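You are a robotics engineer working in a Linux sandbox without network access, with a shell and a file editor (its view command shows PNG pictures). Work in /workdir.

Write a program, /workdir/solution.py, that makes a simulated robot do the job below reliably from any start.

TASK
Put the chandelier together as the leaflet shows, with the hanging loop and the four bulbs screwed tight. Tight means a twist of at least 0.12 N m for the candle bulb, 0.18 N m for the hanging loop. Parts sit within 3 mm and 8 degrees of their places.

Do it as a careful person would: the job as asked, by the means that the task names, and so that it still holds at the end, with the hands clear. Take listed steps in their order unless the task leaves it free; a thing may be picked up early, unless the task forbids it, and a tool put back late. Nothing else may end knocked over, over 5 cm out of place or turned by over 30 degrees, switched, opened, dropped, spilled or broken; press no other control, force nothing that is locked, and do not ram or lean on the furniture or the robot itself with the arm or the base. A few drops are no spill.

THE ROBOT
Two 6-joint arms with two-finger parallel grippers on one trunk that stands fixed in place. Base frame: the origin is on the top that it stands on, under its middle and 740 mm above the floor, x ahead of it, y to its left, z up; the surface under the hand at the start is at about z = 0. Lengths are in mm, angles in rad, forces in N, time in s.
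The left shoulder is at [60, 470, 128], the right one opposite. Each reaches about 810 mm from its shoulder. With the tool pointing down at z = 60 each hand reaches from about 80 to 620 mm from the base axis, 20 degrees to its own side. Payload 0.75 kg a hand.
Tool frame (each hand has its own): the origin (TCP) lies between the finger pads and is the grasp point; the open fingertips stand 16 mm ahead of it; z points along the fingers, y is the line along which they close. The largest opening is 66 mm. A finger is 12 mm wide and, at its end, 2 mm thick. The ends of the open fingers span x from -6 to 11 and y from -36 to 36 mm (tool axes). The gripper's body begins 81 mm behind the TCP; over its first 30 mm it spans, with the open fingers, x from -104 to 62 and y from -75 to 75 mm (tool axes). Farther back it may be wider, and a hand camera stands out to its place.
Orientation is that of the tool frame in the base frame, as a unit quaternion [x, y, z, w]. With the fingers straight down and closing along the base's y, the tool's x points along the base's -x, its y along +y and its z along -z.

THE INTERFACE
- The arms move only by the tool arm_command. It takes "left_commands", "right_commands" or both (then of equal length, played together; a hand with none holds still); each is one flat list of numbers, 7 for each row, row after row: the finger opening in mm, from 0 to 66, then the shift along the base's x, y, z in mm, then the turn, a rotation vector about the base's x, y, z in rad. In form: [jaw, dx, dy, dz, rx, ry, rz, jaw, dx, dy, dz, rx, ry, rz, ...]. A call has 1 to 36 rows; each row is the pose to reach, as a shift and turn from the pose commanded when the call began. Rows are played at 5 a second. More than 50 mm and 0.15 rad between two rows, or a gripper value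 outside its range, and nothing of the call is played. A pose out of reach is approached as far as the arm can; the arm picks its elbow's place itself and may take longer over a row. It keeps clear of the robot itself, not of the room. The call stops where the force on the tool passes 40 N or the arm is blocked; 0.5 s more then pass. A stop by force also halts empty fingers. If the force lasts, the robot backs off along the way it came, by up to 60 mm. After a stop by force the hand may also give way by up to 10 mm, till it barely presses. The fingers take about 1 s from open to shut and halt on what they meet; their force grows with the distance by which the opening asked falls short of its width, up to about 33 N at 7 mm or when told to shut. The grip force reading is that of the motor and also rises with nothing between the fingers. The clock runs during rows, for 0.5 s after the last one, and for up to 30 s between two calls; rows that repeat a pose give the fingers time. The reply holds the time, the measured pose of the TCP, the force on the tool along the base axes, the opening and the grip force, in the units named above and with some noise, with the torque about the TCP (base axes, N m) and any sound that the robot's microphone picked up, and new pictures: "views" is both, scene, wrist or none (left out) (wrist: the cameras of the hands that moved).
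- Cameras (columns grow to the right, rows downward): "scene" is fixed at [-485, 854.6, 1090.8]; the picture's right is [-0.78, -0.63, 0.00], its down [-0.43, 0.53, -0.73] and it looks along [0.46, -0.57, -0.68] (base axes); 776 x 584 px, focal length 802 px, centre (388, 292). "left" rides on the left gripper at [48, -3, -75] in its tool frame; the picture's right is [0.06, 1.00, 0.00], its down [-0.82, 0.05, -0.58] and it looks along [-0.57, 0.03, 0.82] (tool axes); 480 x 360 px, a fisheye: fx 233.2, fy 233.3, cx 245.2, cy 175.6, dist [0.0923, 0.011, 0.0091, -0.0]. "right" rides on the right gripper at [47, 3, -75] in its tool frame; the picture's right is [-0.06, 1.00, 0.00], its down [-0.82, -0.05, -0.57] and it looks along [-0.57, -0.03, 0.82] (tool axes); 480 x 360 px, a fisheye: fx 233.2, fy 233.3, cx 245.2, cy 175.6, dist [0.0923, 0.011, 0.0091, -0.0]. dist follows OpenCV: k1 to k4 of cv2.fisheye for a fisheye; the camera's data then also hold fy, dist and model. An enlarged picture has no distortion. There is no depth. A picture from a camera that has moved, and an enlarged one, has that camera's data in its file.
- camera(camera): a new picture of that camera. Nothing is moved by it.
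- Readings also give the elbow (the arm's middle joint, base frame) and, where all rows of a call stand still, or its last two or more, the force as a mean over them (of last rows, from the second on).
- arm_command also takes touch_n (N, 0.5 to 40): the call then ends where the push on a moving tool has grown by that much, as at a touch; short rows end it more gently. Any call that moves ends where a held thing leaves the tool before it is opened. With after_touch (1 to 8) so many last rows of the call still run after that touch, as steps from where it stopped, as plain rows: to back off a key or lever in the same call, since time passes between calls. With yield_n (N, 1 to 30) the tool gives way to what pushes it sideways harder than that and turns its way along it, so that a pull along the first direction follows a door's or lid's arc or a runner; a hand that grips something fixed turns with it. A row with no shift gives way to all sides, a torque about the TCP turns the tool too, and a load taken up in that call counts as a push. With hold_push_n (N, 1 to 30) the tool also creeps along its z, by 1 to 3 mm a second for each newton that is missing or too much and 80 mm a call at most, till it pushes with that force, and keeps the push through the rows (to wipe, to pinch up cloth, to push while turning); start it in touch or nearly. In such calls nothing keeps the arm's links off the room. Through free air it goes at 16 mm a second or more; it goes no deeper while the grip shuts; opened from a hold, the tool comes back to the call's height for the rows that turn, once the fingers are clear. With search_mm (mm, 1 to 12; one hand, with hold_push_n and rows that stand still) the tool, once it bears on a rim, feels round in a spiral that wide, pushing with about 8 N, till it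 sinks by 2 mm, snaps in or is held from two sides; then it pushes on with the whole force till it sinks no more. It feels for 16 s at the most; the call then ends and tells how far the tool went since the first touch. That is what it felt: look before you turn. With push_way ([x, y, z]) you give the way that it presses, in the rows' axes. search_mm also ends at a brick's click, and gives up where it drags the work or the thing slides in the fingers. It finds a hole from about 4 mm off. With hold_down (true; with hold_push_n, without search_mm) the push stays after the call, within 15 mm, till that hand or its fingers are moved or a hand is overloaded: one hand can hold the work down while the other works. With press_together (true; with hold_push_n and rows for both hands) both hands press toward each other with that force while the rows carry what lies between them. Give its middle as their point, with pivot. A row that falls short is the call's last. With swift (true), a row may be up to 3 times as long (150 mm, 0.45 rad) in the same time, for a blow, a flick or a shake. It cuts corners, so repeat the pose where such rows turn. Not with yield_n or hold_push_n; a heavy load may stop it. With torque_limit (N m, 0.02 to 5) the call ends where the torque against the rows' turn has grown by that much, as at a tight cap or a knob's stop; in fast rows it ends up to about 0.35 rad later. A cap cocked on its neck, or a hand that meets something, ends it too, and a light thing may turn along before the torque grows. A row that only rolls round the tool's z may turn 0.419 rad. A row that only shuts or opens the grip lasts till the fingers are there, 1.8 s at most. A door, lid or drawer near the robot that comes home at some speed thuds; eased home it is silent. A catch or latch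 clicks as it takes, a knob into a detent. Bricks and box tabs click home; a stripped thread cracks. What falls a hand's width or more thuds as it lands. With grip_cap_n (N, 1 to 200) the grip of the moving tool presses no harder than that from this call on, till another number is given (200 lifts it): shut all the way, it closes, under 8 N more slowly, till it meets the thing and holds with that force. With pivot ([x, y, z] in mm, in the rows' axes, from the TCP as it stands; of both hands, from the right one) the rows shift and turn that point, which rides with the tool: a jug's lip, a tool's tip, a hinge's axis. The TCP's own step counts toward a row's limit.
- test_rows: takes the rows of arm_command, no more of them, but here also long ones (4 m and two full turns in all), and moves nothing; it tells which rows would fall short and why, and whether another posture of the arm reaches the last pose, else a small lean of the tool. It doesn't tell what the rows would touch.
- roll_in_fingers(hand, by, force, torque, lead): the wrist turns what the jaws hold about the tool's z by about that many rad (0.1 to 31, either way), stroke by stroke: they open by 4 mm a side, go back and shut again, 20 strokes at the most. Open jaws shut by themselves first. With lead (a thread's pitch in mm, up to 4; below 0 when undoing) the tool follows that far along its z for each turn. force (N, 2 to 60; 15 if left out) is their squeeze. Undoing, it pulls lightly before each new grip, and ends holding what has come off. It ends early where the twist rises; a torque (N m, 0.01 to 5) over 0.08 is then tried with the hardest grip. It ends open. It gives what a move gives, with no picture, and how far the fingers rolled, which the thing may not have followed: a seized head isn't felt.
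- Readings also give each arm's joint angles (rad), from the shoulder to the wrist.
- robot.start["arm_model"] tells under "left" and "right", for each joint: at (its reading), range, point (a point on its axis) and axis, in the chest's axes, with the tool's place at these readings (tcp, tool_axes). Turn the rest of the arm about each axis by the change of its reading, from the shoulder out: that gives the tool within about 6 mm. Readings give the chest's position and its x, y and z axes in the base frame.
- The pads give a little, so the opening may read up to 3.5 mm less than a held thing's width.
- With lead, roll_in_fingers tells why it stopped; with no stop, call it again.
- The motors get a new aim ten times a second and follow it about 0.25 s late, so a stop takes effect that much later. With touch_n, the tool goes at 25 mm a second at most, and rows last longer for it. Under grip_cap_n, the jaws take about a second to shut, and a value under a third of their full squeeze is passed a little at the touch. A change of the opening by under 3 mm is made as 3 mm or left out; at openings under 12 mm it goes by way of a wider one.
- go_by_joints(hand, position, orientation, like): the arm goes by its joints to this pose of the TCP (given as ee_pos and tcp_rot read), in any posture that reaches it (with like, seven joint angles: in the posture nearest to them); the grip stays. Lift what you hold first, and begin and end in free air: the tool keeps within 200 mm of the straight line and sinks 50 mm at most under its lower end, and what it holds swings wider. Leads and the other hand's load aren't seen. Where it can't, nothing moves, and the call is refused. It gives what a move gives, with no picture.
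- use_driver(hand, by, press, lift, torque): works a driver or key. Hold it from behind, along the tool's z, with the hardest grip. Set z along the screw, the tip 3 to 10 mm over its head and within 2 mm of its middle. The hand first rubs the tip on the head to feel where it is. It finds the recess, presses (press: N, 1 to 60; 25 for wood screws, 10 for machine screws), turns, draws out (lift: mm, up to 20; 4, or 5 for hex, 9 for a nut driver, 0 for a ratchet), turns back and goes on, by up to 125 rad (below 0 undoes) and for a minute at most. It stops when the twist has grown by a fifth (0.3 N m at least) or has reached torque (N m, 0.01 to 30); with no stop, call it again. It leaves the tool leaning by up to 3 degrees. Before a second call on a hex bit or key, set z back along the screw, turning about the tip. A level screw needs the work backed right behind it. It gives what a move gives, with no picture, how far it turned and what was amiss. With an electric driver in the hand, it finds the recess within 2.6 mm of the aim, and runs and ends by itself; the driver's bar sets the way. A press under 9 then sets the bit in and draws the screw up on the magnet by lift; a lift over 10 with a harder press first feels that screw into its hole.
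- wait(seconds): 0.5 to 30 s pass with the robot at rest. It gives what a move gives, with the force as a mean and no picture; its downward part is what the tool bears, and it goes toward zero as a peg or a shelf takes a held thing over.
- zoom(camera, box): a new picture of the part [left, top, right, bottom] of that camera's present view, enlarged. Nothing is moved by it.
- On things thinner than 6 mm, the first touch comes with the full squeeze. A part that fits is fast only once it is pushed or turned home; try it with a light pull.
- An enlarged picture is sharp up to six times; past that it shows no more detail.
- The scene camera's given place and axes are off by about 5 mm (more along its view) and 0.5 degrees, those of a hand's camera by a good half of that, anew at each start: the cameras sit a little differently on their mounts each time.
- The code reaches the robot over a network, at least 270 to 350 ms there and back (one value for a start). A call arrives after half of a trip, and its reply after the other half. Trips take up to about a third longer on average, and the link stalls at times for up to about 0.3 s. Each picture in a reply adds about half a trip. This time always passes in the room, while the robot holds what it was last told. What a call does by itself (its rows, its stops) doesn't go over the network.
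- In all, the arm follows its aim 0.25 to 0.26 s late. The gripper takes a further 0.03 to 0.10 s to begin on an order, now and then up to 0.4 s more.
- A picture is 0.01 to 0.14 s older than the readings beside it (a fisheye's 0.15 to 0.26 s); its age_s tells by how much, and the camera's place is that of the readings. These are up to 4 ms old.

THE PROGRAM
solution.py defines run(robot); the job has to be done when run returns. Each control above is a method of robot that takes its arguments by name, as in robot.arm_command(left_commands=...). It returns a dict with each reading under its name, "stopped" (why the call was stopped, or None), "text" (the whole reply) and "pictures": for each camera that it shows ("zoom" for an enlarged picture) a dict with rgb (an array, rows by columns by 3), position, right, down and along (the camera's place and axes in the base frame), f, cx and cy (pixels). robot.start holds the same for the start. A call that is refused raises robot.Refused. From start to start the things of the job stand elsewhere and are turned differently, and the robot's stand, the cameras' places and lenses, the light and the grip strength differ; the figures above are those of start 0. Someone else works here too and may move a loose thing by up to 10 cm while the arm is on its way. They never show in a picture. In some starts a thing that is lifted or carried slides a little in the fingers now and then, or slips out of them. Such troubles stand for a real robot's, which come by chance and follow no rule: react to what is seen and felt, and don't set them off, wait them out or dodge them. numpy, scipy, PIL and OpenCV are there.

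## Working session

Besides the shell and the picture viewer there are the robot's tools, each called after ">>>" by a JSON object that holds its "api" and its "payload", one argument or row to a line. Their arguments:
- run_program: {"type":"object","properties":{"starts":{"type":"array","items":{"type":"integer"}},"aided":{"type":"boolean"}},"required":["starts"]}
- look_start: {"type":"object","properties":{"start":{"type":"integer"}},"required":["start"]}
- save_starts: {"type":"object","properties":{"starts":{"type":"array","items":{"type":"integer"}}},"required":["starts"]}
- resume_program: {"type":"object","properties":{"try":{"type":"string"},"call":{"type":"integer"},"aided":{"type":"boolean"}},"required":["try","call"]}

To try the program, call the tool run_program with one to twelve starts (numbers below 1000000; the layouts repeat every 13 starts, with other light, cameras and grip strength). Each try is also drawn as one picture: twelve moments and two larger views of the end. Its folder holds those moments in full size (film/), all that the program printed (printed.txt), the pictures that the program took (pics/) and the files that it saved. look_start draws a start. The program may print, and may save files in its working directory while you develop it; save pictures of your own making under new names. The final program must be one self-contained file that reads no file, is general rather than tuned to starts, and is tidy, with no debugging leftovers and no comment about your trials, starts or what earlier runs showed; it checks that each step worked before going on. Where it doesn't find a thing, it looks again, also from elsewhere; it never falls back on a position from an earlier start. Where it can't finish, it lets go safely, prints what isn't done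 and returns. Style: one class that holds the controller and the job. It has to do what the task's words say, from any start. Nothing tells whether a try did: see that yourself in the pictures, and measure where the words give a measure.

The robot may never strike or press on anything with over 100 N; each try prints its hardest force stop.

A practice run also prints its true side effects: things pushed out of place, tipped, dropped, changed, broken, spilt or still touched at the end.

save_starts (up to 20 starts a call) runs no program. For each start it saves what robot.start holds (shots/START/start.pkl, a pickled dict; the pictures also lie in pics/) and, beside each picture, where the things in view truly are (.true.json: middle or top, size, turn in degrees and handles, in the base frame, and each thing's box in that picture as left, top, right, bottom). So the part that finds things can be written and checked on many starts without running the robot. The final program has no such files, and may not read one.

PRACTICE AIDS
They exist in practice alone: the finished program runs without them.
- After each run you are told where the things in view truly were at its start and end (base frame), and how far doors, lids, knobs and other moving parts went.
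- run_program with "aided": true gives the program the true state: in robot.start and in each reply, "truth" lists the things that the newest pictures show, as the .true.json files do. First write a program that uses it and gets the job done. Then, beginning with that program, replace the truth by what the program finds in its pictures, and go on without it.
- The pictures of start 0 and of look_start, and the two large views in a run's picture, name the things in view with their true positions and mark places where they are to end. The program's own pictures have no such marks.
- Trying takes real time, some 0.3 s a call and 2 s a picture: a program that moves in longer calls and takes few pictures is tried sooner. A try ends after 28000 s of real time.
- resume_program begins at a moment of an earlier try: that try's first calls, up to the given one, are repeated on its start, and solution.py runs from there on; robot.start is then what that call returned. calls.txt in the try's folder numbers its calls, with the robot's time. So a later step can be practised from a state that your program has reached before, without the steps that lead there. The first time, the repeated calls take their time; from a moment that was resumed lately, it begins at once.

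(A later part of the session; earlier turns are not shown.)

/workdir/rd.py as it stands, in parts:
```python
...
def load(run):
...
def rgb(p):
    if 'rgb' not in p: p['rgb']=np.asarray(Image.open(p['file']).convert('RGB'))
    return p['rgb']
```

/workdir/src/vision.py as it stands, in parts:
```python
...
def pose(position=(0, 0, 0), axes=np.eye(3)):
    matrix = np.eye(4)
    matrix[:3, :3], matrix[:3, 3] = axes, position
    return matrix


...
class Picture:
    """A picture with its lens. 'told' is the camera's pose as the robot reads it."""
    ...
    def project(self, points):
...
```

```bash
cd /workdir; cat dv.py rd.py devlog.py mont.py; cat tmp/ba2.py; cat tmp/kfit.py
```

```text
"""dev motion helpers"""
import numpy as np, sys
from scipy.spatial.transform import Rotation as Rot
exec(open('/workdir/devlog.py').read())
Log=_Log
def rv(v): return Rot.from_rotvec(np.asarray(v,float)).as_matrix()
def vr(R): return Rot.from_matrix(R).as_rotvec()
DOWN=np.diag([-1.,1,-1])
def ori(yaw,tilt=0):
    """yaw (deg): heading of the tool's -x (away from camera); tilt>0: fingers lean toward the camera side (camera on top)"""
    return rv([0,0,np.radians(yaw)])@rv([0,np.radians(tilt),0])@DOWN
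class Kin:
    def __init__(s,start,h):
        m=start['arm_model'][h]; k=[0,1,3,4,5,6]
        s.at=np.array(m['at'])[k]; s.pt=np.array(m['point'])[k]+np.array(start['chest position']); s.ax=np.array(m['axis'])[k]
        s.ax/=np.linalg.norm(s.ax,axis=1)[:,None]
        s.rng=np.array(m['range'])[k]; s.tcp=np.array(m['tcp'])+np.array(start['chest position']); s.R=Rot.from_matrix(np.array(m['tool_axes']).T).as_matrix()
    def fk(s,q,full=False):
        R=np.eye(3);t=np.zeros(3);A=[];P=[]
        for i in range(6):
            A.append(R@s.ax[i]);P.append(R@s.pt[i]+t)
            r=rv(s.ax[i]*(q[i]-s.at[i])); t=t+R@(s.pt[i]-r@s.pt[i]); R=R@r
        p=R@s.tcp+t
        if not full: return p,R@s.R
        A=np.array(A);P=np.array(P)
        return p,R@s.R,np.vstack([np.cross(A,p-P).T,A.T]),P,A
    def ik(s,p,R,q):
        q=np.array(q,float)
        for _ in range(60):
            a,B,J,_,_=s.fk(q,True); e=np.r_[p-a,200*vr(R@B.T)]; J=J.copy();J[3:]*=200
            if np.linalg.norm(e)<1e-3: break
            d=np.linalg.solve(J.T@J+4*np.eye(6),J.T@e); q+=d*min(1,0.3/np.abs(d).max())
        return q,np.linalg.norm(e)
def qof(r,h): return np.array(r[h+'_joint angles'])[[0,1,3,4,5,6]]
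def pose(r,h): return np.array(r[h+'_ee_pos']),Rot.from_quat(r[h+'_tcp_rot']).as_matrix()
class Dev:
    def __init__(s,robot):
        s.rb=Log(robot); s.r=robot.start; s.cmd={h:pose(s.r,h) for h in('left','right')}; s.jaw={h:66 for h in s.cmd}
        s.kin={h:Kin(robot.start,h) for h in s.cmd}
    def rows(s,h,p,R,jaw=None,step=35,hold=0,n=None):
        p0,R0=s.cmd[h]; d=np.array(p,float)-p0; w=vr(R@R0.T)
        n=n or int(max(1,np.ceil(np.linalg.norm(d)/step),np.ceil(np.linalg.norm(w)/0.14)))
        j=s.jaw[h] if jaw is None else jaw
        return [[j,*(d*k/n),*(w*k/n)] for k in range(1,n+1)]+[[j,*d,*w]]*hold
    def go(s,step=35,hold=0,n=None,opts={},**T):
        rows={h:s.rows(h,*t,step=step,hold=hold,n=n) if len(t)==3 else s.rows(h,*t,None,step=step,hold=hold,n=n) for h,t in T.items()}
        N=max(map(len,rows.values()))
        kw={h+'_commands':[float(x) for row in v+[v[-1]]*(N-len(v)) for x in row] for h,v in rows.items()}
        s.r=s.rb.arm_command(**kw,**opts)
        for h,t in T.items():
            s.cmd[h]=(np.array(t[0],float),t[1]); s.jaw[h]=rows[h][-1][0]
        s.rb.note('cmd',cmd=dict(s.cmd))
        if s.r['stopped']: print('STOPPED',s.r['stopped'])
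        return s.r
    def show(s,h,tag=''):
        p,R=pose(s.r,h); print(tag,h,'p',p,'err',(p-s.cmd[h][0]).round(1),np.degrees(vr(R@s.cmd[h][1].T)).round(1),'F',s.r[h+'_contact_force'],'M',s.r[h+'_moment'],'w',s.r[h+'_gripper_width'],s.r[h+'_grasp_force'])
import pickle, glob, zlib, os, json, numpy as np
from PIL import Image
def load(run):
    if not os.path.isdir(run): run=sorted(glob.glob(f'/workdir/runs/{int(run):03d}_*'))[0]
    fn=glob.glob(run+'/**/log.pkl',recursive=True)[0]
    L=[]
    with open(fn,'rb') as f:
        while True:
            try: L.append(pickle.load(f))
            except (EOFError,pickle.UnpicklingError): break
    ix=run+'/crc.json'
    if os.path.exists(ix): M={int(k):v for k,v in json.load(open(ix)).items()}
    else:
        M={zlib.crc32(np.asarray(Image.open(p).convert('RGB')).tobytes()):p for p in glob.glob(run+'/pics/*.png')}
        json.dump(M,open(ix,'w'))
    for n,name,kw,r in L:
        for c,p in r.get('pictures',{}).items(): p['file']=M.get(p['crc'])
    return L
def rgb(p):
    if 'rgb' not in p: p['rgb']=np.asarray(Image.open(p['file']).convert('RGB'))
    return p['rgb']
import pickle as _pk, zlib as _zl, os as _os
class _Log:
    """Development wrapper: records every call."""
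    def __init__(s, robot):
        s._r = robot; s.Refused = robot.Refused; s.start = robot.start; s.f = open('log.pkl', 'wb'); s.n = 0
        s._put('start', {}, robot.start)
    def _put(s, name, kw, r):
        q = dict(r)
        q['pictures'] = {c: dict({a: b for a, b in p.items() if a != 'rgb'}, crc=_zl.crc32(np.ascontiguousarray(p['rgb']).tobytes())) for c, p in (r.get('pictures') or {}).items()}
        _pk.dump((s.n, name, kw, q), s.f); s.f.flush(); s.n += 1
    def note(s, tag, **kw):
        _pk.dump((s.n, 'note', dict(kw, tag=tag), {}), s.f); s.f.flush()
    def __getattr__(s, name):
        fn = getattr(s._r, name)
        def call(**kw):
            r = fn(**kw); s._put(name, kw, r); return r
        return call
import sys
from PIL import Image, ImageDraw
def mont(files,out,cols=2,scale=1.0,label=True):
    ims=[Image.open(f).convert('RGB') for f in files]
    ims=[i.resize((int(i.width*scale),int(i.height*scale)),Image.LANCZOS) if scale!=1 else i for i in ims]
    w=max(i.width for i in ims);h=max(i.height for i in ims)
    W=Image.new('RGB',(w*cols,h*((len(ims)+cols-1)//cols)))
    d=ImageDraw.Draw(W)
    for j,im in enumerate(ims):
        W.paste(im,((j%cols)*w,(j//cols)*h))
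        if label: d.text(((j%cols)*w+3,(j//cols)*h+3),files[j].split('/')[-1],fill=(255,0,0))
    W.save(out)
if __name__=='__main__':
    mont(sys.argv[4:],sys.argv[1],int(sys.argv[2]),float(sys.argv[3]))
import sys; sys.path.insert(0,'/workdir'); sys.path.insert(0,'/workdir/src'); sys.path.insert(0,'/workdir/tmp')
import rd, json, pickle
from shapes import *
from PIL import Image
from fitdims import truth, draw, pic
import dv
np.set_printoptions(suppress=True,linewidth=170,precision=2)
NM={'drip dish':'dish','candle collar':'collar','candle sleeve':'sleeve','center vase':'vase','neck bead':'bead','candle bulb':'bulb'}
FR=('post','flange','hub','rod','tip')
def things(i):
    T=[[NM[k[0]],np.r_[k[1][:2],0.]] for k in truth(i) if NM[k[0]]!='bulb']
    T+=[['bulb',np.array([270.,-166-66*k,6])] for k in range(4)]
    T+=[[k,np.array([185+88.39*a,30+88.39*b,0])] for k in('post','flange') for a in(-1,1) for b in(-1,1)]+[[k,np.array([185.,30,0])] for k in('hub','rod','tip')]
    return T
def fingermask(Ps):
    m=np.max([P.rgb.max(-1) for P in Ps],0)<95
    m=cv2.morphologyEx(m.astype(np.uint8),cv2.MORPH_OPEN,np.ones((3,3)))
    return cv2.dilate(m,np.ones((9,9)))>0
def contours(P,T,mask,px=2.5):
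    e=P.pose[:3,3]; out=[]
    for j,(k,p) in enumerate(T):
        sh=SHAPES[k]; c=p+[0,0,(sh.top+sh.bottom)/2]
        if MATERIAL[k] is None or (c-e)@P.pose[:3,2]<20 or not P.inside(P.project(c),-80): continue
        W,N,o=sh.outline(e-p,px*np.linalg.norm(c-e)/P.focal[0]); W=W+p
        u=P.project(W); ok=P.inside(u,4)
        if mask is not None: ok[ok]=~mask[u[ok,1].astype(int),u[ok,0].astype(int)]
        for j2,(k2,p2) in enumerate(T):
            if j2!=j and np.linalg.norm(p2-p)<200 and ok.any(): ok[ok]=~SHAPES[k2].hides(W[ok]-p2,e-p2)
        W,N,o,u=W[ok],N[ok],o[ok],u[ok]
        if o.sum()<8: continue
        D=np.stack([(P.project(W+.05*a)-u)/.05 for a in np.eye(3)],2)
        n=np.einsum('nij,nj->ni',np.linalg.pinv(D.transpose(0,2,1)),N); g=1/np.linalg.norm(n,axis=1,keepdims=True)
        out.append((j,W,u,n*g,N*g,o))
    return out
def coarse(P,T,mask,R=30,span=6):
    C=contours(P,T,mask,3); S=np.vstack([P.evidence(MATERIAL[T[c[0]][0]],c[2],c[3],c[5],R)[1][c[5]] for c in C]); W,G=[np.concatenate([c[k][c[5]] for c in C]) for k in (1,4)]
    S=cv2.GaussianBlur(S.astype(np.float32),(9,1),1.5)
    Jr=np.cross(G,W-P.pose[:3,3])@P.pose[:3,:3]
    g=np.radians(np.arange(-span,span+.01,.5)); D=np.stack(np.meshgrid(g,g,g[::2]),-1).reshape(-1,3); best=[]
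    for d in np.array_split(D,16):
        o=np.clip(np.round(d@Jr.T).astype(int)+R,0,2*R); best.append(S[np.arange(len(W))[None],o].mean(1))
    b=D[np.concatenate(best).argmax()]; P.pose=nudged(P.pose,np.r_[0,0,0,P.pose[:3,:3]@b])
def system(P,T,mask,reach):
    out=[]
    for j,W,u,n,G,outer in contours(P,T,mask):
        R=int(reach*1.42)+4; sl,ev=P.evidence(MATERIAL[T[j][0]],u,n,outer,R); ar=np.arange(len(u))
        g=np.arange(-reach,reach+.1,.5 if reach<4 else 1); D=np.stack(np.meshgrid(g,g),-1).reshape(-1,2); x=D@n.T+R; i=x.astype(int); f=x-i
        sc=(ev[ar,i]*(1-f)+ev[ar,i+1]*f).mean(1); b=D[(sc*(1-.15*(D**2).sum(1)/reach**2)).argmax()]; o0=n@b
        bf,he,af=sl[:,:-2],sl[:,1:-1],sl[:,2:]; off=np.arange(-R+1,R)+np.clip(.5*(af-bf)/np.maximum(2*he-bf-af,1e-6),-.5,.5)
        s=np.where((he>bf)&(he>=af),ev[:,1:-1],0)*np.exp(-.5*((off-o0[:,None])/1.2)**2); k=s.argmax(1); o=off[ar,k]; q=s[ar,k]
        w=np.clip((q-.08)/.4,0,1)*np.where(outer,1,.4); c=W.mean(0); J=np.c_[G,np.cross(W-c,G)]; w0=w.copy(); v=unit(c-P.pose[:3,3]); px=np.linalg.norm(c-P.pose[:3,3])/P.focal[0]
        r=o-o0
        for _ in range(3):
            w=w0/(1+(r/.7)**2); r=o-n@np.linalg.solve((n.T*w)@n+.1*np.eye(2),(n.T*w)@o+.1*b)
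        w=w/.5**2; H=(J.T*w)@J; g=(J.T*w)@o
        sig=px*.15+.05
        Sg=np.zeros((6,6)); Sg[:3,:3]=sig**2*np.eye(3)+(40*sig)**2*np.outer(v,v); Sg[3:,3:]=np.eye(3)*.03**2
        K=np.linalg.inv(np.eye(6)+H@Sg); out.append((j,c,K@H,K@g,np.mean(((np.abs(r)<1)&(q>.3))[outer]),len(u),np.hypot(*b)))
    return out
def bundle(Ps,T,masks,fix=1.,iters=(3,2,2,2)):
    T0=[p.copy() for k,p in T]
    for reach in iters:
        n=6*len(Ps)+3*len(T); M=[]
        for i,P in enumerate(Ps):
            P.fit=[]
            for j,c,h,gg,fr,N,sh in system(P,T,masks[i],reach):
                P.fit.append((T[j][0],round(fr,2),N,sh))
                if fr<.35: continue
                A=np.zeros((6,n)); A[:,6*i:6*i+6]=-carry(c-P.pose[:3,3]); A[:3,6*len(Ps)+3*j:6*len(Ps)+3*j+3]=np.eye(3)
                M.append((A,h,gg,np.linalg.solve(h+1e-6*np.eye(6),gg)))
        x=np.zeros(n)
        for it in range(4):
            H=np.zeros((n,n)); g=np.zeros(n)
            for A,h,gg,z in M:
                e=z-A@x; w=1/(1+e@h@e/(9*4**(3-it))); H+=w*A.T@h@A; g+=w*A.T@gg
            for i,P in enumerate(Ps):
                w=1/np.r_[[10]*3,[.07]*3]**2; s=slice(6*i,6*i+6); H[s,s]+=np.diag(w); g[s]-=w*difference(P.pose,P.told)
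            for j,(k,p) in enumerate(T):
                w=1/np.array([.3*fix,.3*fix,.05] if k not in FR+('bulb',) else [.1,.1,2*fix])**2; s=slice(6*len(Ps)+3*j,6*len(Ps)+3*j+3); H[s,s]+=np.diag(w); g[s]-=w*(p-T0[j])
            x=np.linalg.solve(H,g)
        C=np.linalg.inv(H)
        for i,P in enumerate(Ps): P.pose=nudged(P.pose,x[6*i:6*i+6]); P.cov=C[6*i:6*i+6,6*i:6*i+6]
        for j,t in enumerate(T): t[1]=t[1]+x[6*len(Ps)+3*j:6*len(Ps)+3*j+3]
if __name__=='__main__':
    L=rd.load(sys.argv[1]); T=things(int(sys.argv[2])); Ps=[]
    for n,name,kw,r in L:
        if name in('arm_command','start'): last=r
        if name=='camera' and kw['camera']!='scene':
            P=pic(r['pictures'][kw['camera']]); P.h=kw['camera']; P.r=last; Ps.append(P); P.sort_colours()
    M={h:fingermask([P for P in Ps if P.h==h]) for h in('left','right')}
    for P in Ps:
        coarse(P,T,M[P.h]); bundle([P],[[k,p.copy()] for k,p in T],[M[P.h]],.1,(9,6,3))
    bundle(Ps,T,[M[P.h] for P in Ps])
    for h in M:
      for P in Ps:
        if P.h==h: d=difference(P.pose,P.told); print(P.h[0],dv.qof(P.r,P.h),d[:3].round(1),np.degrees(d[3:]),'sd',np.sqrt(np.diag(P.cov))[:3].max().round(1),np.degrees(np.sqrt(np.diag(P.cov))[3:]).max().round(2),np.mean([f[1] for f in P.fit]).round(2),np.mean([f[3] for f in P.fit]).round(1))
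    print([(k,round(p[2],2)) for k,p in T[-15:]])
    pickle.dump((L[0][3],[(P.h,P.r,P.told,P.pose,P.cov) for P in Ps]),open(f'/workdir/tmp/ba{sys.argv[1]}.pkl','wb'))
    col=dict(black=(0,0,255),brass=(255,200,0),cream=(0,255,0),white=(255,255,255),teal=(0,255,255),brown=(255,0,0))
    out=[draw(P,[c[2] for c in contours(P,T,M[P.h],5)],size=500)[62:438] for P in Ps[3:30:9]]
    out+=[cv2.resize(np.clip(sum(P.materials[k][...,None]*c for k,c in col.items()),0,255).astype(np.uint8),(500,376)) for P in Ps[3:30:9]]
    Image.fromarray(np.vstack([np.hstack(out[i:i+3]) for i in range(0,6,3)])).save('/workdir/tmp/a.png')
import sys; sys.path.insert(0,'/workdir'); sys.path.insert(0,'/workdir/src')
import pickle,dv
from vision import *
start,D=pickle.load(open(f'/workdir/tmp/ba{sys.argv[1]}.pkl','rb'))
np.set_printoptions(suppress=True,linewidth=170,precision=2)
for h in('left','right'):
    K=dv.Kin(start,h); rows=[]
    for hh,r,told,true,cov in D:
        if hh!=h: continue
        q=dv.qof(r,h); p,R,J,P,A=K.fk(q,True); c=told[:3,3]
        Jc=carry(c-p)@J
        m=[(3,(P[1]+P[2])/2,.8),(4,(P[2]+P[4])/2,.6),(6,p-R[:,2]*110,.9)]
        tau=np.array([sum(A[j]@np.cross(x-P[j],[0,0,-9.8*mm])/1000 for k,x,mm in m if j<k-1 or k==6) for j in range(6)])
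        rows.append(dict(q=q,Jc=Jc,R=R,c=c,tau=tau,d=difference(true,told),cov=cov,F=np.r_[r[h+'_contact_force'],r[h+'_moment']],J=J,fkerr=p-r[h+'_ee_pos']))
    print('fk err',np.abs([x['fkerr'] for x in rows]).max(0))
    def feats(x,use):
        F=[];S=[]
        if 'o' in use: F.append(x['Jc']*np.pi/180); S+=[2]*6
        if 'm' in use: B=np.zeros((6,6));B[:3,:3]=x['R'];B[3:,3:]=x['R']*np.pi/180; F.append(B); S+=[3]*3+[.4]*3
        if 'g' in use: F.append(x['Jc']*x['tau']*np.pi/180); S+=[.01,.3,.3,3,3,.01]
        if 'b' in use: B=carry(x['c']-[60,470 if h=='left' else -470,0]);B[:,3:]*=np.pi/180; F.append(B); S+=[2]*3+[.3]*3
        if 's' in use: F.append(x['Jc']*(x['q']-[1,0,1.6,0,1.4,1])*np.pi/180); S+=[.7]*6
        if 'f' in use:
            t=x['J'][:3].T@x['F'][:3]/1000+x['J'][3:].T@x['F'][3:]; F.append(x['Jc']*np.sign(t)*np.pi/180); S+=[.3]*6
        return np.hstack(F),np.array(S,float)
    for use in['om','omg','omgb','omgs','omgf','omgbsf']:
        S=feats(rows[0],use)[1]; H=np.diag(1/S**2); g=0
        for x in rows:
            F=feats(x,use)[0]; W=np.linalg.inv(x['cov']+np.diag(np.r_[[.2]*3,[.001]*3]**2)); H=H+F.T@W@F; g=g+F.T@W@x['d']
        th=np.linalg.solve(H,g); E=np.array([x['d']-feats(x,use)[0]@th for x in rows])
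        print(h,use,'rms',np.sqrt((E[:,:3]**2).mean(0)),np.degrees(np.sqrt((E[:,3:]**2).mean(0))),'\n     ',th)
```

View /workdir/start0/pics/000_scene.png

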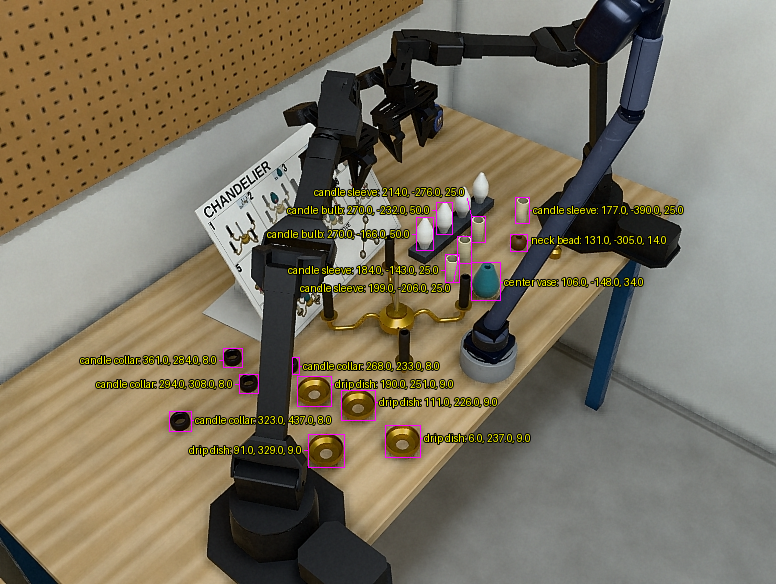

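```bash
cd /workdir; ls runs; ls runs/008*; ls runs/008*/* | head -60; cat solution.py; cat tmp/fitdims.py | head -40; ls shots/9 shots/9/pics; cat shots/9/pics/*scene*.true.json | head -c 3000
```

```text
002_start9
003_start5
004_start9
005_start12
005_start5
008_start9
calls.txt
crc.json
film
film.png
log.pkl
pics
printed.txt
solution.py
runs/008_start9/calls.txt
runs/008_start9/crc.json
runs/008_start9/film.png
runs/008_start9/log.pkl
runs/008_start9/printed.txt
runs/008_start9/solution.py

runs/008_start9/film:
00_0s.png
01_13s.png
02_19s.png
03_34s.png
04_47s.png
05_52s.png
06_63s.png
07_68s.png
08_79s.png
09_90s.png
10_96s.png
11_105s.png

runs/008_start9/pics:
000_left.json
000_left.png
000_right.json
000_right.png
000_scene.json
000_scene.png
002_left.json
002_left.png
002_right.json
002_right.png
003_zoom.json
003_zoom.png
005_zoom.json
005_zoom.png
006_left.json
006_left.png
006_right.json
006_right.png
007_zoom.json
007_zoom.png
008_zoom.json
008_zoom.png
009_left.json
009_left.png
009_right.json
009_right.png
011_zoom.json
011_zoom.png
012_zoom.json
012_zoom.png
013_left.json
013_left.png
013_right.json
013_right.png
014_zoom.json
014_zoom.png
015_zoom.json
015_zoom.png
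import sys; sys.path.insert(0,'/workdir')
from dv import *
def run(robot):
    d=Dev(robot)
    d.go(left=((200,250,200),ori(60)),right=((330,-400,200),ori(0,30)),hold=2)
    for j in(66,44,22,0):
        r=d.go(left=(*d.cmd['left'],j),right=(*d.cmd['right'],j),hold=6,opts={'views':'wrist'})
        print(r['left_gripper_width'],r['right_gripper_width'],r['left_grasp_force'],r['clock'])
        for h in('left','right'): d.rb.zoom(camera=h,box=[125,40,365,280])
    d.go(left=((200,90,330),ori(0),66),right=((200,-130,290),ori(90,-55),66),hold=2)
    d.rb.zoom(camera='right',box=[125,40,365,280]); d.rb.camera(camera='right')
    d.go(left=((200,90,330),ori(90),66),hold=2)
    d.rb.zoom(camera='right',box=[125,40,365,280]); d.rb.camera(camera='right')
    d.go(left=((250,150,200),ori(-60)),right=((200,-50,220),ori(70)),hold=2)
    d.go(left=((200,300,200),ori(-60)),right=((185,30,220),ori(70)),hold=2)
    d.rb.note('small')
    for s in(.5,2,5): d.r=d.rb.wait(seconds=s); d.show('right','wait')
    for ax in range(3):
        for step in [2]*6+[-2]*9+[2]*3:
            e=np.eye(3)[ax]*step
            d.go(left=(d.cmd['left'][0]+e,d.cmd['left'][1]),right=(d.cmd['right'][0]+e,d.cmd['right'][1]))
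import sys; sys.path.insert(0,'/workdir'); sys.path.insert(0,'/workdir/src')
import rd, json
from vision import *
from PIL import Image
from scipy.optimize import least_squares
from scipy.spatial import cKDTree
def pic(p): rd.rgb(p); return Picture(p)
def truth(i):
    T={}
    for c in ['scene','left','right']:
        for t in json.load(open(f'/workdir/shots/{i}/pics/000_{c}.true.json'))['things']: T[(t['name'],tuple(t['centre']))]=t
    return T
def contour(P,sh,T,px=3):
    eye=apply(np.linalg.inv(T),P.pose[:3,3]); sp=px*np.linalg.norm(eye)/P.focal[0]
    p,t=sh.outline(eye,sp); W=apply(T,p); u=P.project(W); d=P.project(W+0.05*t@T[:3,:3].T)-u
    n=unit(d+1e-12)[:,::-1]*[1,-1]; return W,u,n
def draw(P,items,half=None,centre=None,size=380):
    if centre is None: c=P.size/2; half=max(P.size)/2
    else: c=P.project(centre); half=half*P.focal[0]/np.linalg.norm(centre-P.pose[:3,3])
    k=size/2/half; M=np.array([[k,0,size/2-k*c[0]],[0,k,size/2-k*c[1]]])
    im=cv2.warpAffine((255*(P.rgb/255.)**.7).astype(np.uint8),M,(size,size),flags=cv2.INTER_CUBIC)
    for u in items:
        for x in u@M[:,:2].T+M[:,2]:
            if np.abs(x).max()<5000: cv2.circle(im,(int(x[0]*16),int(x[1]*16)),10,(255,0,80),-1,cv2.LINE_AA,4)
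    return im
def shift(P,sh,T,R=30):
    W,u,n=contour(P,sh,T); g=np.arange(-R,R+1); ok=P.inside(u,0)
    S=np.minimum(P.slopes(u[ok],n[ok],int(R*1.5)+1),15)
    D=np.stack(np.meshgrid(g,g),-1).reshape(-1,2); o=np.round(D@n[ok].T).astype(int)+int(R*1.5)+1
    s=S[np.arange(ok.sum())[None],o].mean(1); b=D[s.argmax()]
    c=T[:3,3]; r=P.rays(P.project(c)+b); e=P.pose[:3,3]
    return pose(e+r*(c[2]-e[2])/r[2]), s.max()
MODELS=dict(
 dish=(lambda h,f,R,zc,t,zo,fo,ft:[(h,0,0),(fo,0,1),(R,zo,1),(R,17,1),(R-t,17,0),(R-t,zc,1),(f,ft,1),(h,ft,0)],dict(h=10.2,f=21.5,R=29,zc=9.5,t=1.2,zo=8,fo=22,ft=2),['t','fo']),
 collar=(lambda h,R,a,za,c,H:[(h,0,0),(a,0,0),(R,za,0),(R,H-za,0),(a,H,1),(h+c,H,1),(h,H-c,1)],dict(h=10.2,R=16,a=15,za=4,c=1,H=16),['H']),
 sleeve=(lambda h,R,H:[(h,0,0),(R,0,1),(R,H,1),(h,H,1)],dict(h=11,R=13,H=50),['H']),
 vase=(lambda h,b,r1,r2,r3,r4,r5,t,c:[(h,0,0),(b,0,0),(r1,8,0),(r2,16,0),(r3,26,0),(r4,38,0),(r5,52,0),(t,68,1),(h+c,68,1),(h,68-c,1)],dict(h=5.5,b=17,r1=24,r2=27,r3=27,r4=24,r5=19,t=13,c=1),[]),
 bead=(lambda h,t,r1,r2,c:[(h,0,0),(t,0,0),(r1,5,0),(r2,11,0),(r2,17,0),(r1,23,0),(t,28,1),(h+c,28,1),(h,28-c,1)],dict(h=5.5,t=11,r1=15,r2=17,c=1),[]),
 bulb=(lambda a,z1,b,z2,c,z3,d,z4,e,z5,f,z6,t,H:[(0,16,0),(a,16,1),(b,z1,0),(c,z2,0),(d,z3,0),(e,z4,0),(f,z5,0),(t,z6,0),(2.5,H,0),(0,H,0)],dict(a=9,z1=27,b=11,z2=38,c=16.5,z3=48,d=17.3,z4=62,e=16,z5=76,f=10.5,z6=89.5,t=4.5,H=92),[]),
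 post=(lambda R,h,t,H,F,ft,c:[(0,38-ft,0),(F,38-ft,1),(F,38,1),(R,38,1),(R,H-1.2,0),(t,H,0),(h+c,H,0),(h,H-c,1),(h,H-15,0),(0,H-15,0)],dict(R=9.5,h=6.2,t=8.5,H=110,F=16,ft=3,c=1),['c']),
shots/9:
pics
start.pkl

shots/9/pics:
000_left.json
000_left.png
000_left.true.json
000_right.json
000_right.png
000_right.true.json
000_scene.json
000_scene.png
000_scene.true.json
{"time_s": 0.0, "things": [{"name": "drip dish", "centre": [10.0, 116.0, 9.0], "size": [58.0, 55.0, 17.0], "yaw": -95.0, "tilt": 0, "foot_top_z": [0.0, 17.0], "box": [236, 287, 267, 311]}, {"name": "candle collar", "centre": [250.0, 192.0, 8.0], "size": [33.0, 31.0, 16.0], "yaw": -120.0, "tilt": 0, "foot_top_z": [0.0, 16.0], "box": [313, 167, 332, 187]}, {"name": "candle sleeve", "centre": [133.0, -180.0, 25.0], "size": [26.0, 25.0, 50.0], "yaw": -72.0, "tilt": 0, "foot_top_z": [0.0, 50.0], "box": [446, 328, 466, 358]}, {"name": "drip dish", "centre": [45.0, 327.0, 9.0], "size": [58.0, 55.0, 17.0], "yaw": -71.0, "tilt": 0, "foot_top_z": [0.0, 17.0], "box": [170, 194, 199, 218]}, {"name": "candle collar", "centre": [232.0, 300.0, 8.0], "size": [33.0, 31.0, 16.0], "yaw": -80.0, "tilt": 0, "foot_top_z": [0.0, 16.0], "box": [261, 143, 280, 162]}, {"name": "candle sleeve", "centre": [155.0, -129.0, 25.0], "size": [26.0, 25.0, 50.0], "yaw": -120.0, "tilt": 0, "foot_top_z": [0.0, 50.0], "box": [428, 298, 447, 329]}, {"name": "drip dish", "centre": [123.0, 192.0, 9.0], "size": [58.0, 55.0, 17.0], "yaw": -105.0, "tilt": 0, "foot_top_z": [0.0, 17.0], "box": [253, 206, 288, 238]}, {"name": "candle collar", "centre": [337.0, 317.0, 8.0], "size": [33.0, 31.0, 16.0], "yaw": -98.0, "tilt": 0, "foot_top_z": [0.0, 16.0], "box": [294, 104, 313, 123]}, {"name": "candle sleeve", "centre": [116.0, -274.0, 25.0], "size": [26.0, 25.0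, 50.0], "yaw": -107.0, "tilt": 0, "foot_top_z": [0.0, 50.0], "box": [490, 374, 513, 404]}, {"name": "drip dish", "centre": [152.0, 304.0, 9.0], "size": [58.0, 55.0, 17.0], "yaw": -83.0, "tilt": 0, "foot_top_z": [0.0, 17.0], "box": [219, 162, 253, 192]}, {"name": "candle collar", "centre": [184.0, 447.0, 8.0], "size": [33.0, 31.0, 16.0], "yaw": -100.0, "tilt": 0, "foot_top_z": [0.0, 16.0], "box": [183, 119, 203, 138]}, {"name": "candle sleeve", "centre": [217.0, -344.0, 25.0], "size": [26.0, 25.0, 50.0], "yaw": -106.0, "tilt": 0, "foot_top_z": [0.0, 50.0], "box": [568, 351, 594, 382]}, {"name": "center vase", "centre": [64.0, -161.0, 34.0], "size": [56.0, 53.0, 68.0], "yaw": -111.0, "tilt": 0, "foot_top_z": [0.0, 68.0], "box": [397, 348, 436, 389]}, {"name": "neck bead", "centre": [42.0, -281.0, 14.0], "size": [35.0, 33.0, 28.0], "yaw": -113.0, "tilt": 0, "foot_top_z": [0.0, 28.0], "box": [461, 420, 487, 446]}, {"name": "candle bulb", "centre": [270.0, -166.0, 50.0], "size": [35.0, 35.0, 88.0], "yaw": -90.0, "tilt": 0, "foot_top_z": [6.0, 94.0], "box": [492, 250, 515, 283]}, {"name": "candle bulb", "centre": [270.0, -232.0, 50.0], "size": [35.0, 35.0, 88.0], "yaw": -90.0, "tilt": 0, "foot_top_z": [6.0, 94.0], "box": [527, 274, 552, 306]}]}
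```

```bash
cd /workdir; python mont.py tmp/a.png 4 0.8 runs/008_start9/pics/003_zoom.png runs/008_start9/pics/007_zoom.png runs/008_start9/pics/011_zoom.png runs/008_start9/pics/014_zoom.png runs/008_start9/pics/005_zoom.png runs/008_start9/pics/008_zoom.png runs/008_start9/pics/012_zoom.png runs/008_start9/pics/015_zoom.png; ls runs/008_start9/pics; python mont.py tmp/b.png 2 1.5 runs/008_start9/pics/002_left.png runs/008_start9/pics/002_right.png runs/008_start9/pics/009_left.png runs/008_start9/pics/009_right.png
```

```text
000_left.json
000_left.png
000_right.json
000_right.png
000_scene.json
000_scene.png
002_left.json
002_left.png
002_right.json
002_right.png
003_zoom.json
003_zoom.png
005_zoom.json
005_zoom.png
006_left.json
006_left.png
006_right.json
006_right.png
007_zoom.json
007_zoom.png
008_zoom.json
008_zoom.png
009_left.json
009_left.png
009_right.json
009_right.png
011_zoom.json
011_zoom.png
012_zoom.json
012_zoom.png
013_left.json
013_left.png
013_right.json
013_right.png
014_zoom.json
014_zoom.png
015_zoom.json
015_zoom.png
018_zoom.json
018_zoom.png
019_right.json
019_right.png
022_zoom.json
022_zoom.png
023_right.json
023_right.png
```

View /workdir/tmp/a.png

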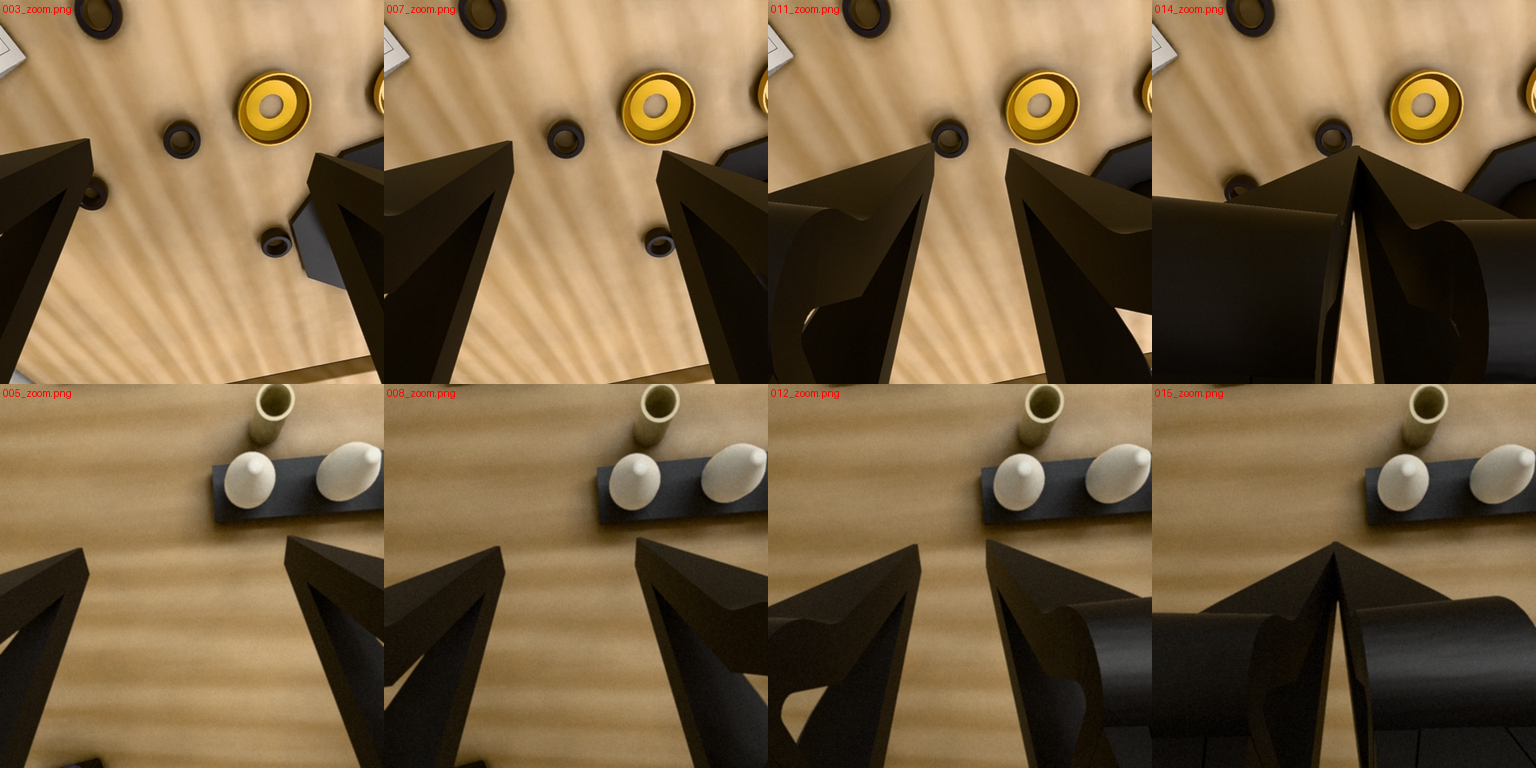

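View /workdir/tmp/b.png

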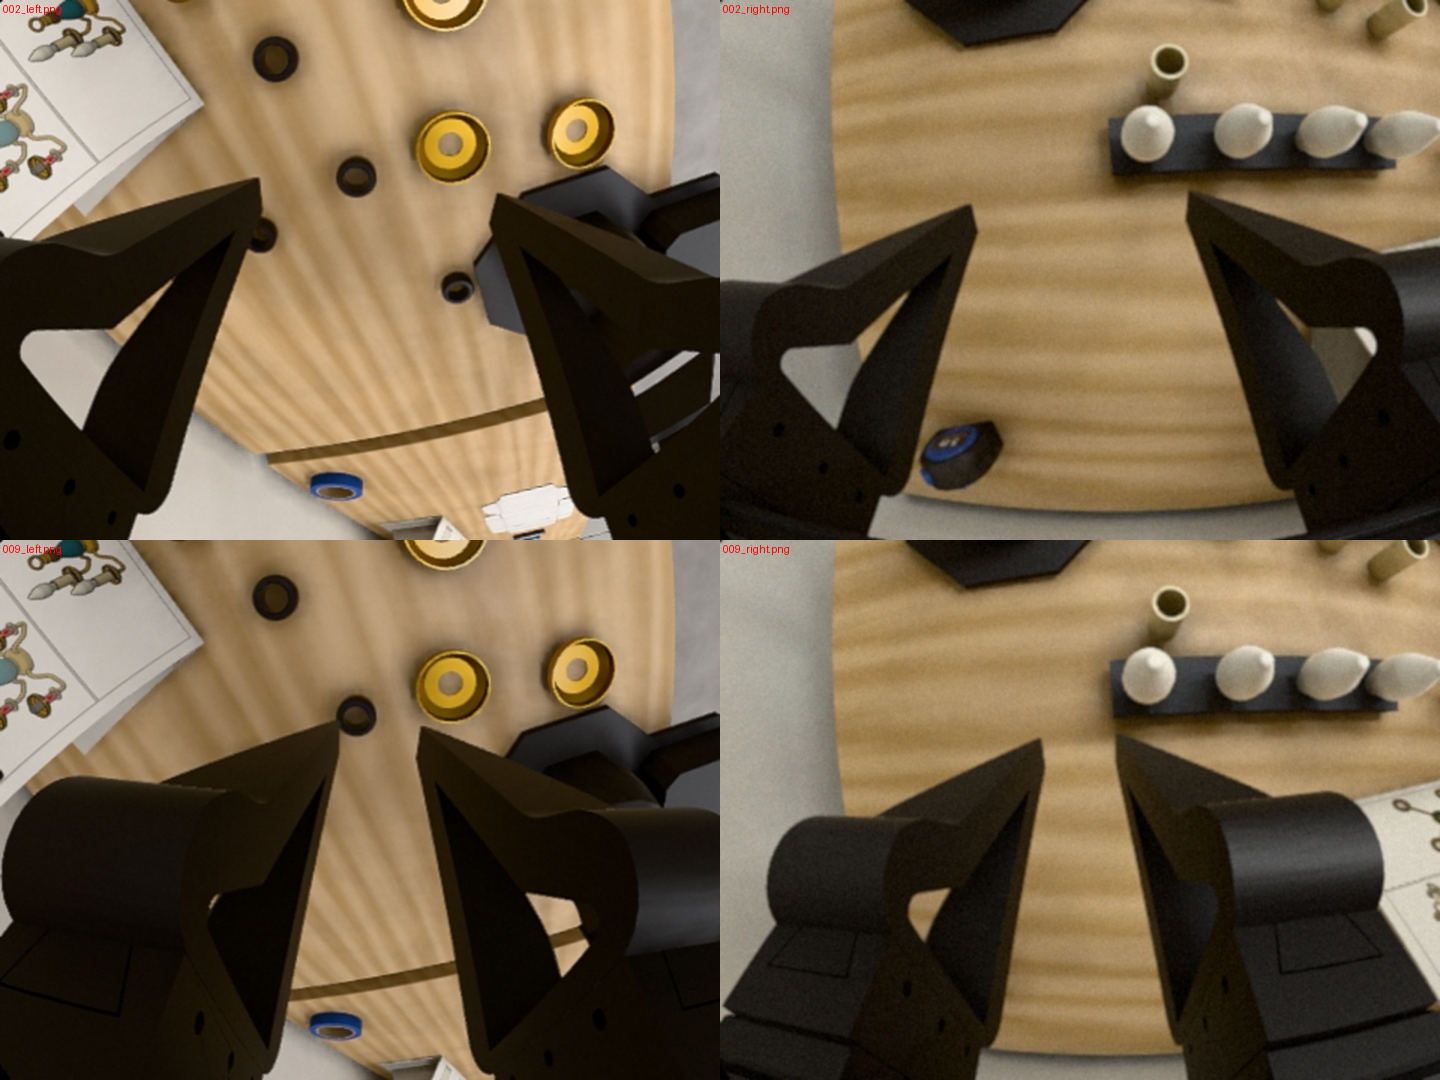

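```bash
cd /workdir; cat > tmp/fing.py <<'EOF'
import sys; sys.path.insert(0,'/workdir'); sys.path.insert(0,'/workdir/src'); sys.path.insert(0,'/workdir/tmp')
import rd, dv, pickle
from vision import *
from scipy.optimize import least_squares
from PIL import Image
np.set_printoptions(suppress=True,linewidth=170,precision=2)
L=rd.load(8)
print({h:np.array(L[0][3]['arm_model'][h]['range']).round(2).tolist() for h in('left','right')})
Ps=[]
for n,name,kw,r in L[:16]:
    if name=='arm_command': last=r
    for c,p in r.get('pictures',{}).items():
        if name=='start': continue
        h=kw.get('camera',c); rd.rgb(p); P=Picture(p); P.h=h; P.w=last[h+'_gripper_width']; P.zoom=name=='zoom'
        P.told=np.linalg.inv(pose(*dv.pose(last,h)))@P.told; P.pose=P.told; Ps.append(P)
        print(n,h,P.w,P.zoom,P.told[:3,3],P.told[:3,2],P.focal,P.centre)
pickle.dump(Ps,open('tmp/fing.pkl','wb'))
def sel(h,z): return [P for P in Ps if P.h==h and P.zoom==z]
# hand-picked corners (montage coords)
Z={'left':{'topL':[(89,139),(512-384,141),(934-768,144)],'botL':[(93,168),(514-384,173),(934-768,177)],'topR':[(316,153),(663-384,151),(1009-768,149)],'botR':[(307,183),(656-384,181),(1005-768,179)]},
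   'right':{'topL':[(82,164),(500-384,162),(917-768,160)],'botL':[(89,189),(505-384,189),(921-768,189)],'topR':[(287,152),(636-384,154),(986-768,156)],'botR':[(284,179),(635-384,181),(986-768,183)]}}
M={'left':[-4.4,-2.75,2.6],'right':[2.9,3.4,-5.1]}
for h in Z:
    for k,U in Z[h].items():
        s=-1 if k[-1]=='L' else 1
        f=lambda x:np.concatenate([P.project([x[0],s*(x[1]+P.w/2),x[2]])-np.array(u)/.8 for P,u in zip(sel(h,True),U)])
        r=least_squares(f,[0,0,16]); print(h,k,r.x,r.x+np.array(M[h])*[1,s,1],np.abs(r.fun).max().round(1))
EOF
python tmp/fing.py
```

```text
{'left': [[-3.05, 3.05], [-1.82, 1.22], [0.0, 0.0], [0.03, 3.11], [-3.05, 3.05], [-1.83, 2.2], [-3.05, 3.05]], 'right': [[-3.05, 3.05], [-1.82, 1.22], [0.0, 0.0], [0.03, 3.11], [-3.05, 3.05], [-1.83, 2.2], [-3.05, 3.05]]}
2 right 65.9 False [ 47.27   3.06 -74.73] [-0.57 -0.04  0.82] [233.2 233.3] [244.7 175.1]
2 left 65.9 False [ 47.39  -1.92 -74.99] [-0.57  0.03  0.82] [233.2 233.3] [244.7 175.1]
3 left 65.9 True [ 47.31  -1.87 -74.89] [-0.57  0.03  0.82] [399.9 399.9] [239.8 274.2]
4 right 65.9 True [ 47.22   2.96 -74.64] [-0.57 -0.04  0.82] [399.9 399.9] [239.8 274.2]
5 right 44.1 False [ 47.61   2.74 -74.4 ] [-0.58 -0.03  0.82] [233.2 233.3] [244.7 175.1]
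5 left 44.1 False [ 47.72  -1.76 -74.89] [-0.57  0.03  0.82] [233.2 233.3] [244.7 175.1]
6 left 44.1 True [ 47.72  -1.76 -74.89] [-0.57  0.03  0.82] [399.9 399.9] [239.8 274.2]
7 right 44.1 True [ 47.56   2.64 -74.31] [-0.57 -0.03  0.82] [399.9 399.9] [239.8 274.2]
8 right 21.8 False [ 47.62   2.74 -74.27] [-0.58 -0.03  0.82] [233.2 233.3] [244.7 175.1]
8 left 21.8 False [ 47.57  -1.53 -74.83] [-0.57  0.03  0.82] [233.2 233.3] [244.7 175.1]
9 left 21.8 True [ 47.57  -1.53 -74.83] [-0.57  0.03  0.82] [399.9 399.9] [239.8 274.2]
10 right 21.8 True [ 47.62   2.74 -74.27] [-0.57 -0.03  0.82] [399.9 399.9] [239.8 274.2]
11 right 0.0 False [ 47.51   2.74 -74.55] [-0.58 -0.03  0.82] [233.2 233.3] [244.7 175.1]
11 left 0.0 False [ 47.61  -1.54 -74.83] [-0.57  0.03  0.82] [233.2 233.3] [244.7 175.1]
left topL [12.2  -3.99 12.57] [ 7.8  -1.24 15.17] 1.0
left botL [ 2.82 -4.24 11.51] [-1.58 -1.49 14.11] 2.3
left topR [11.4   4.06 13.83] [ 7.    1.31 16.43] 1.0
left botR [ 0.94  4.41 14.74] [-3.46  1.66 17.34] 1.2
right topL [ 4.09  2.92 22.19] [ 6.99 -0.48 17.09] 0.9
right botL [-5.7   2.88 21.53] [-2.8  -0.52 16.43] 1.7
right topR [ 4.77 -2.48 20.93] [ 7.67  0.92 15.83] 1.2
right botR [-4.5  -2.59 20.12] [-1.6   0.81 15.02] 0.7
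```

```bash
cd /workdir; python mont.py tmp/b.png 2 1.5 runs/008_start9/pics/018_zoom.png runs/008_start9/pics/022_zoom.png
```

```text
(no output)
```

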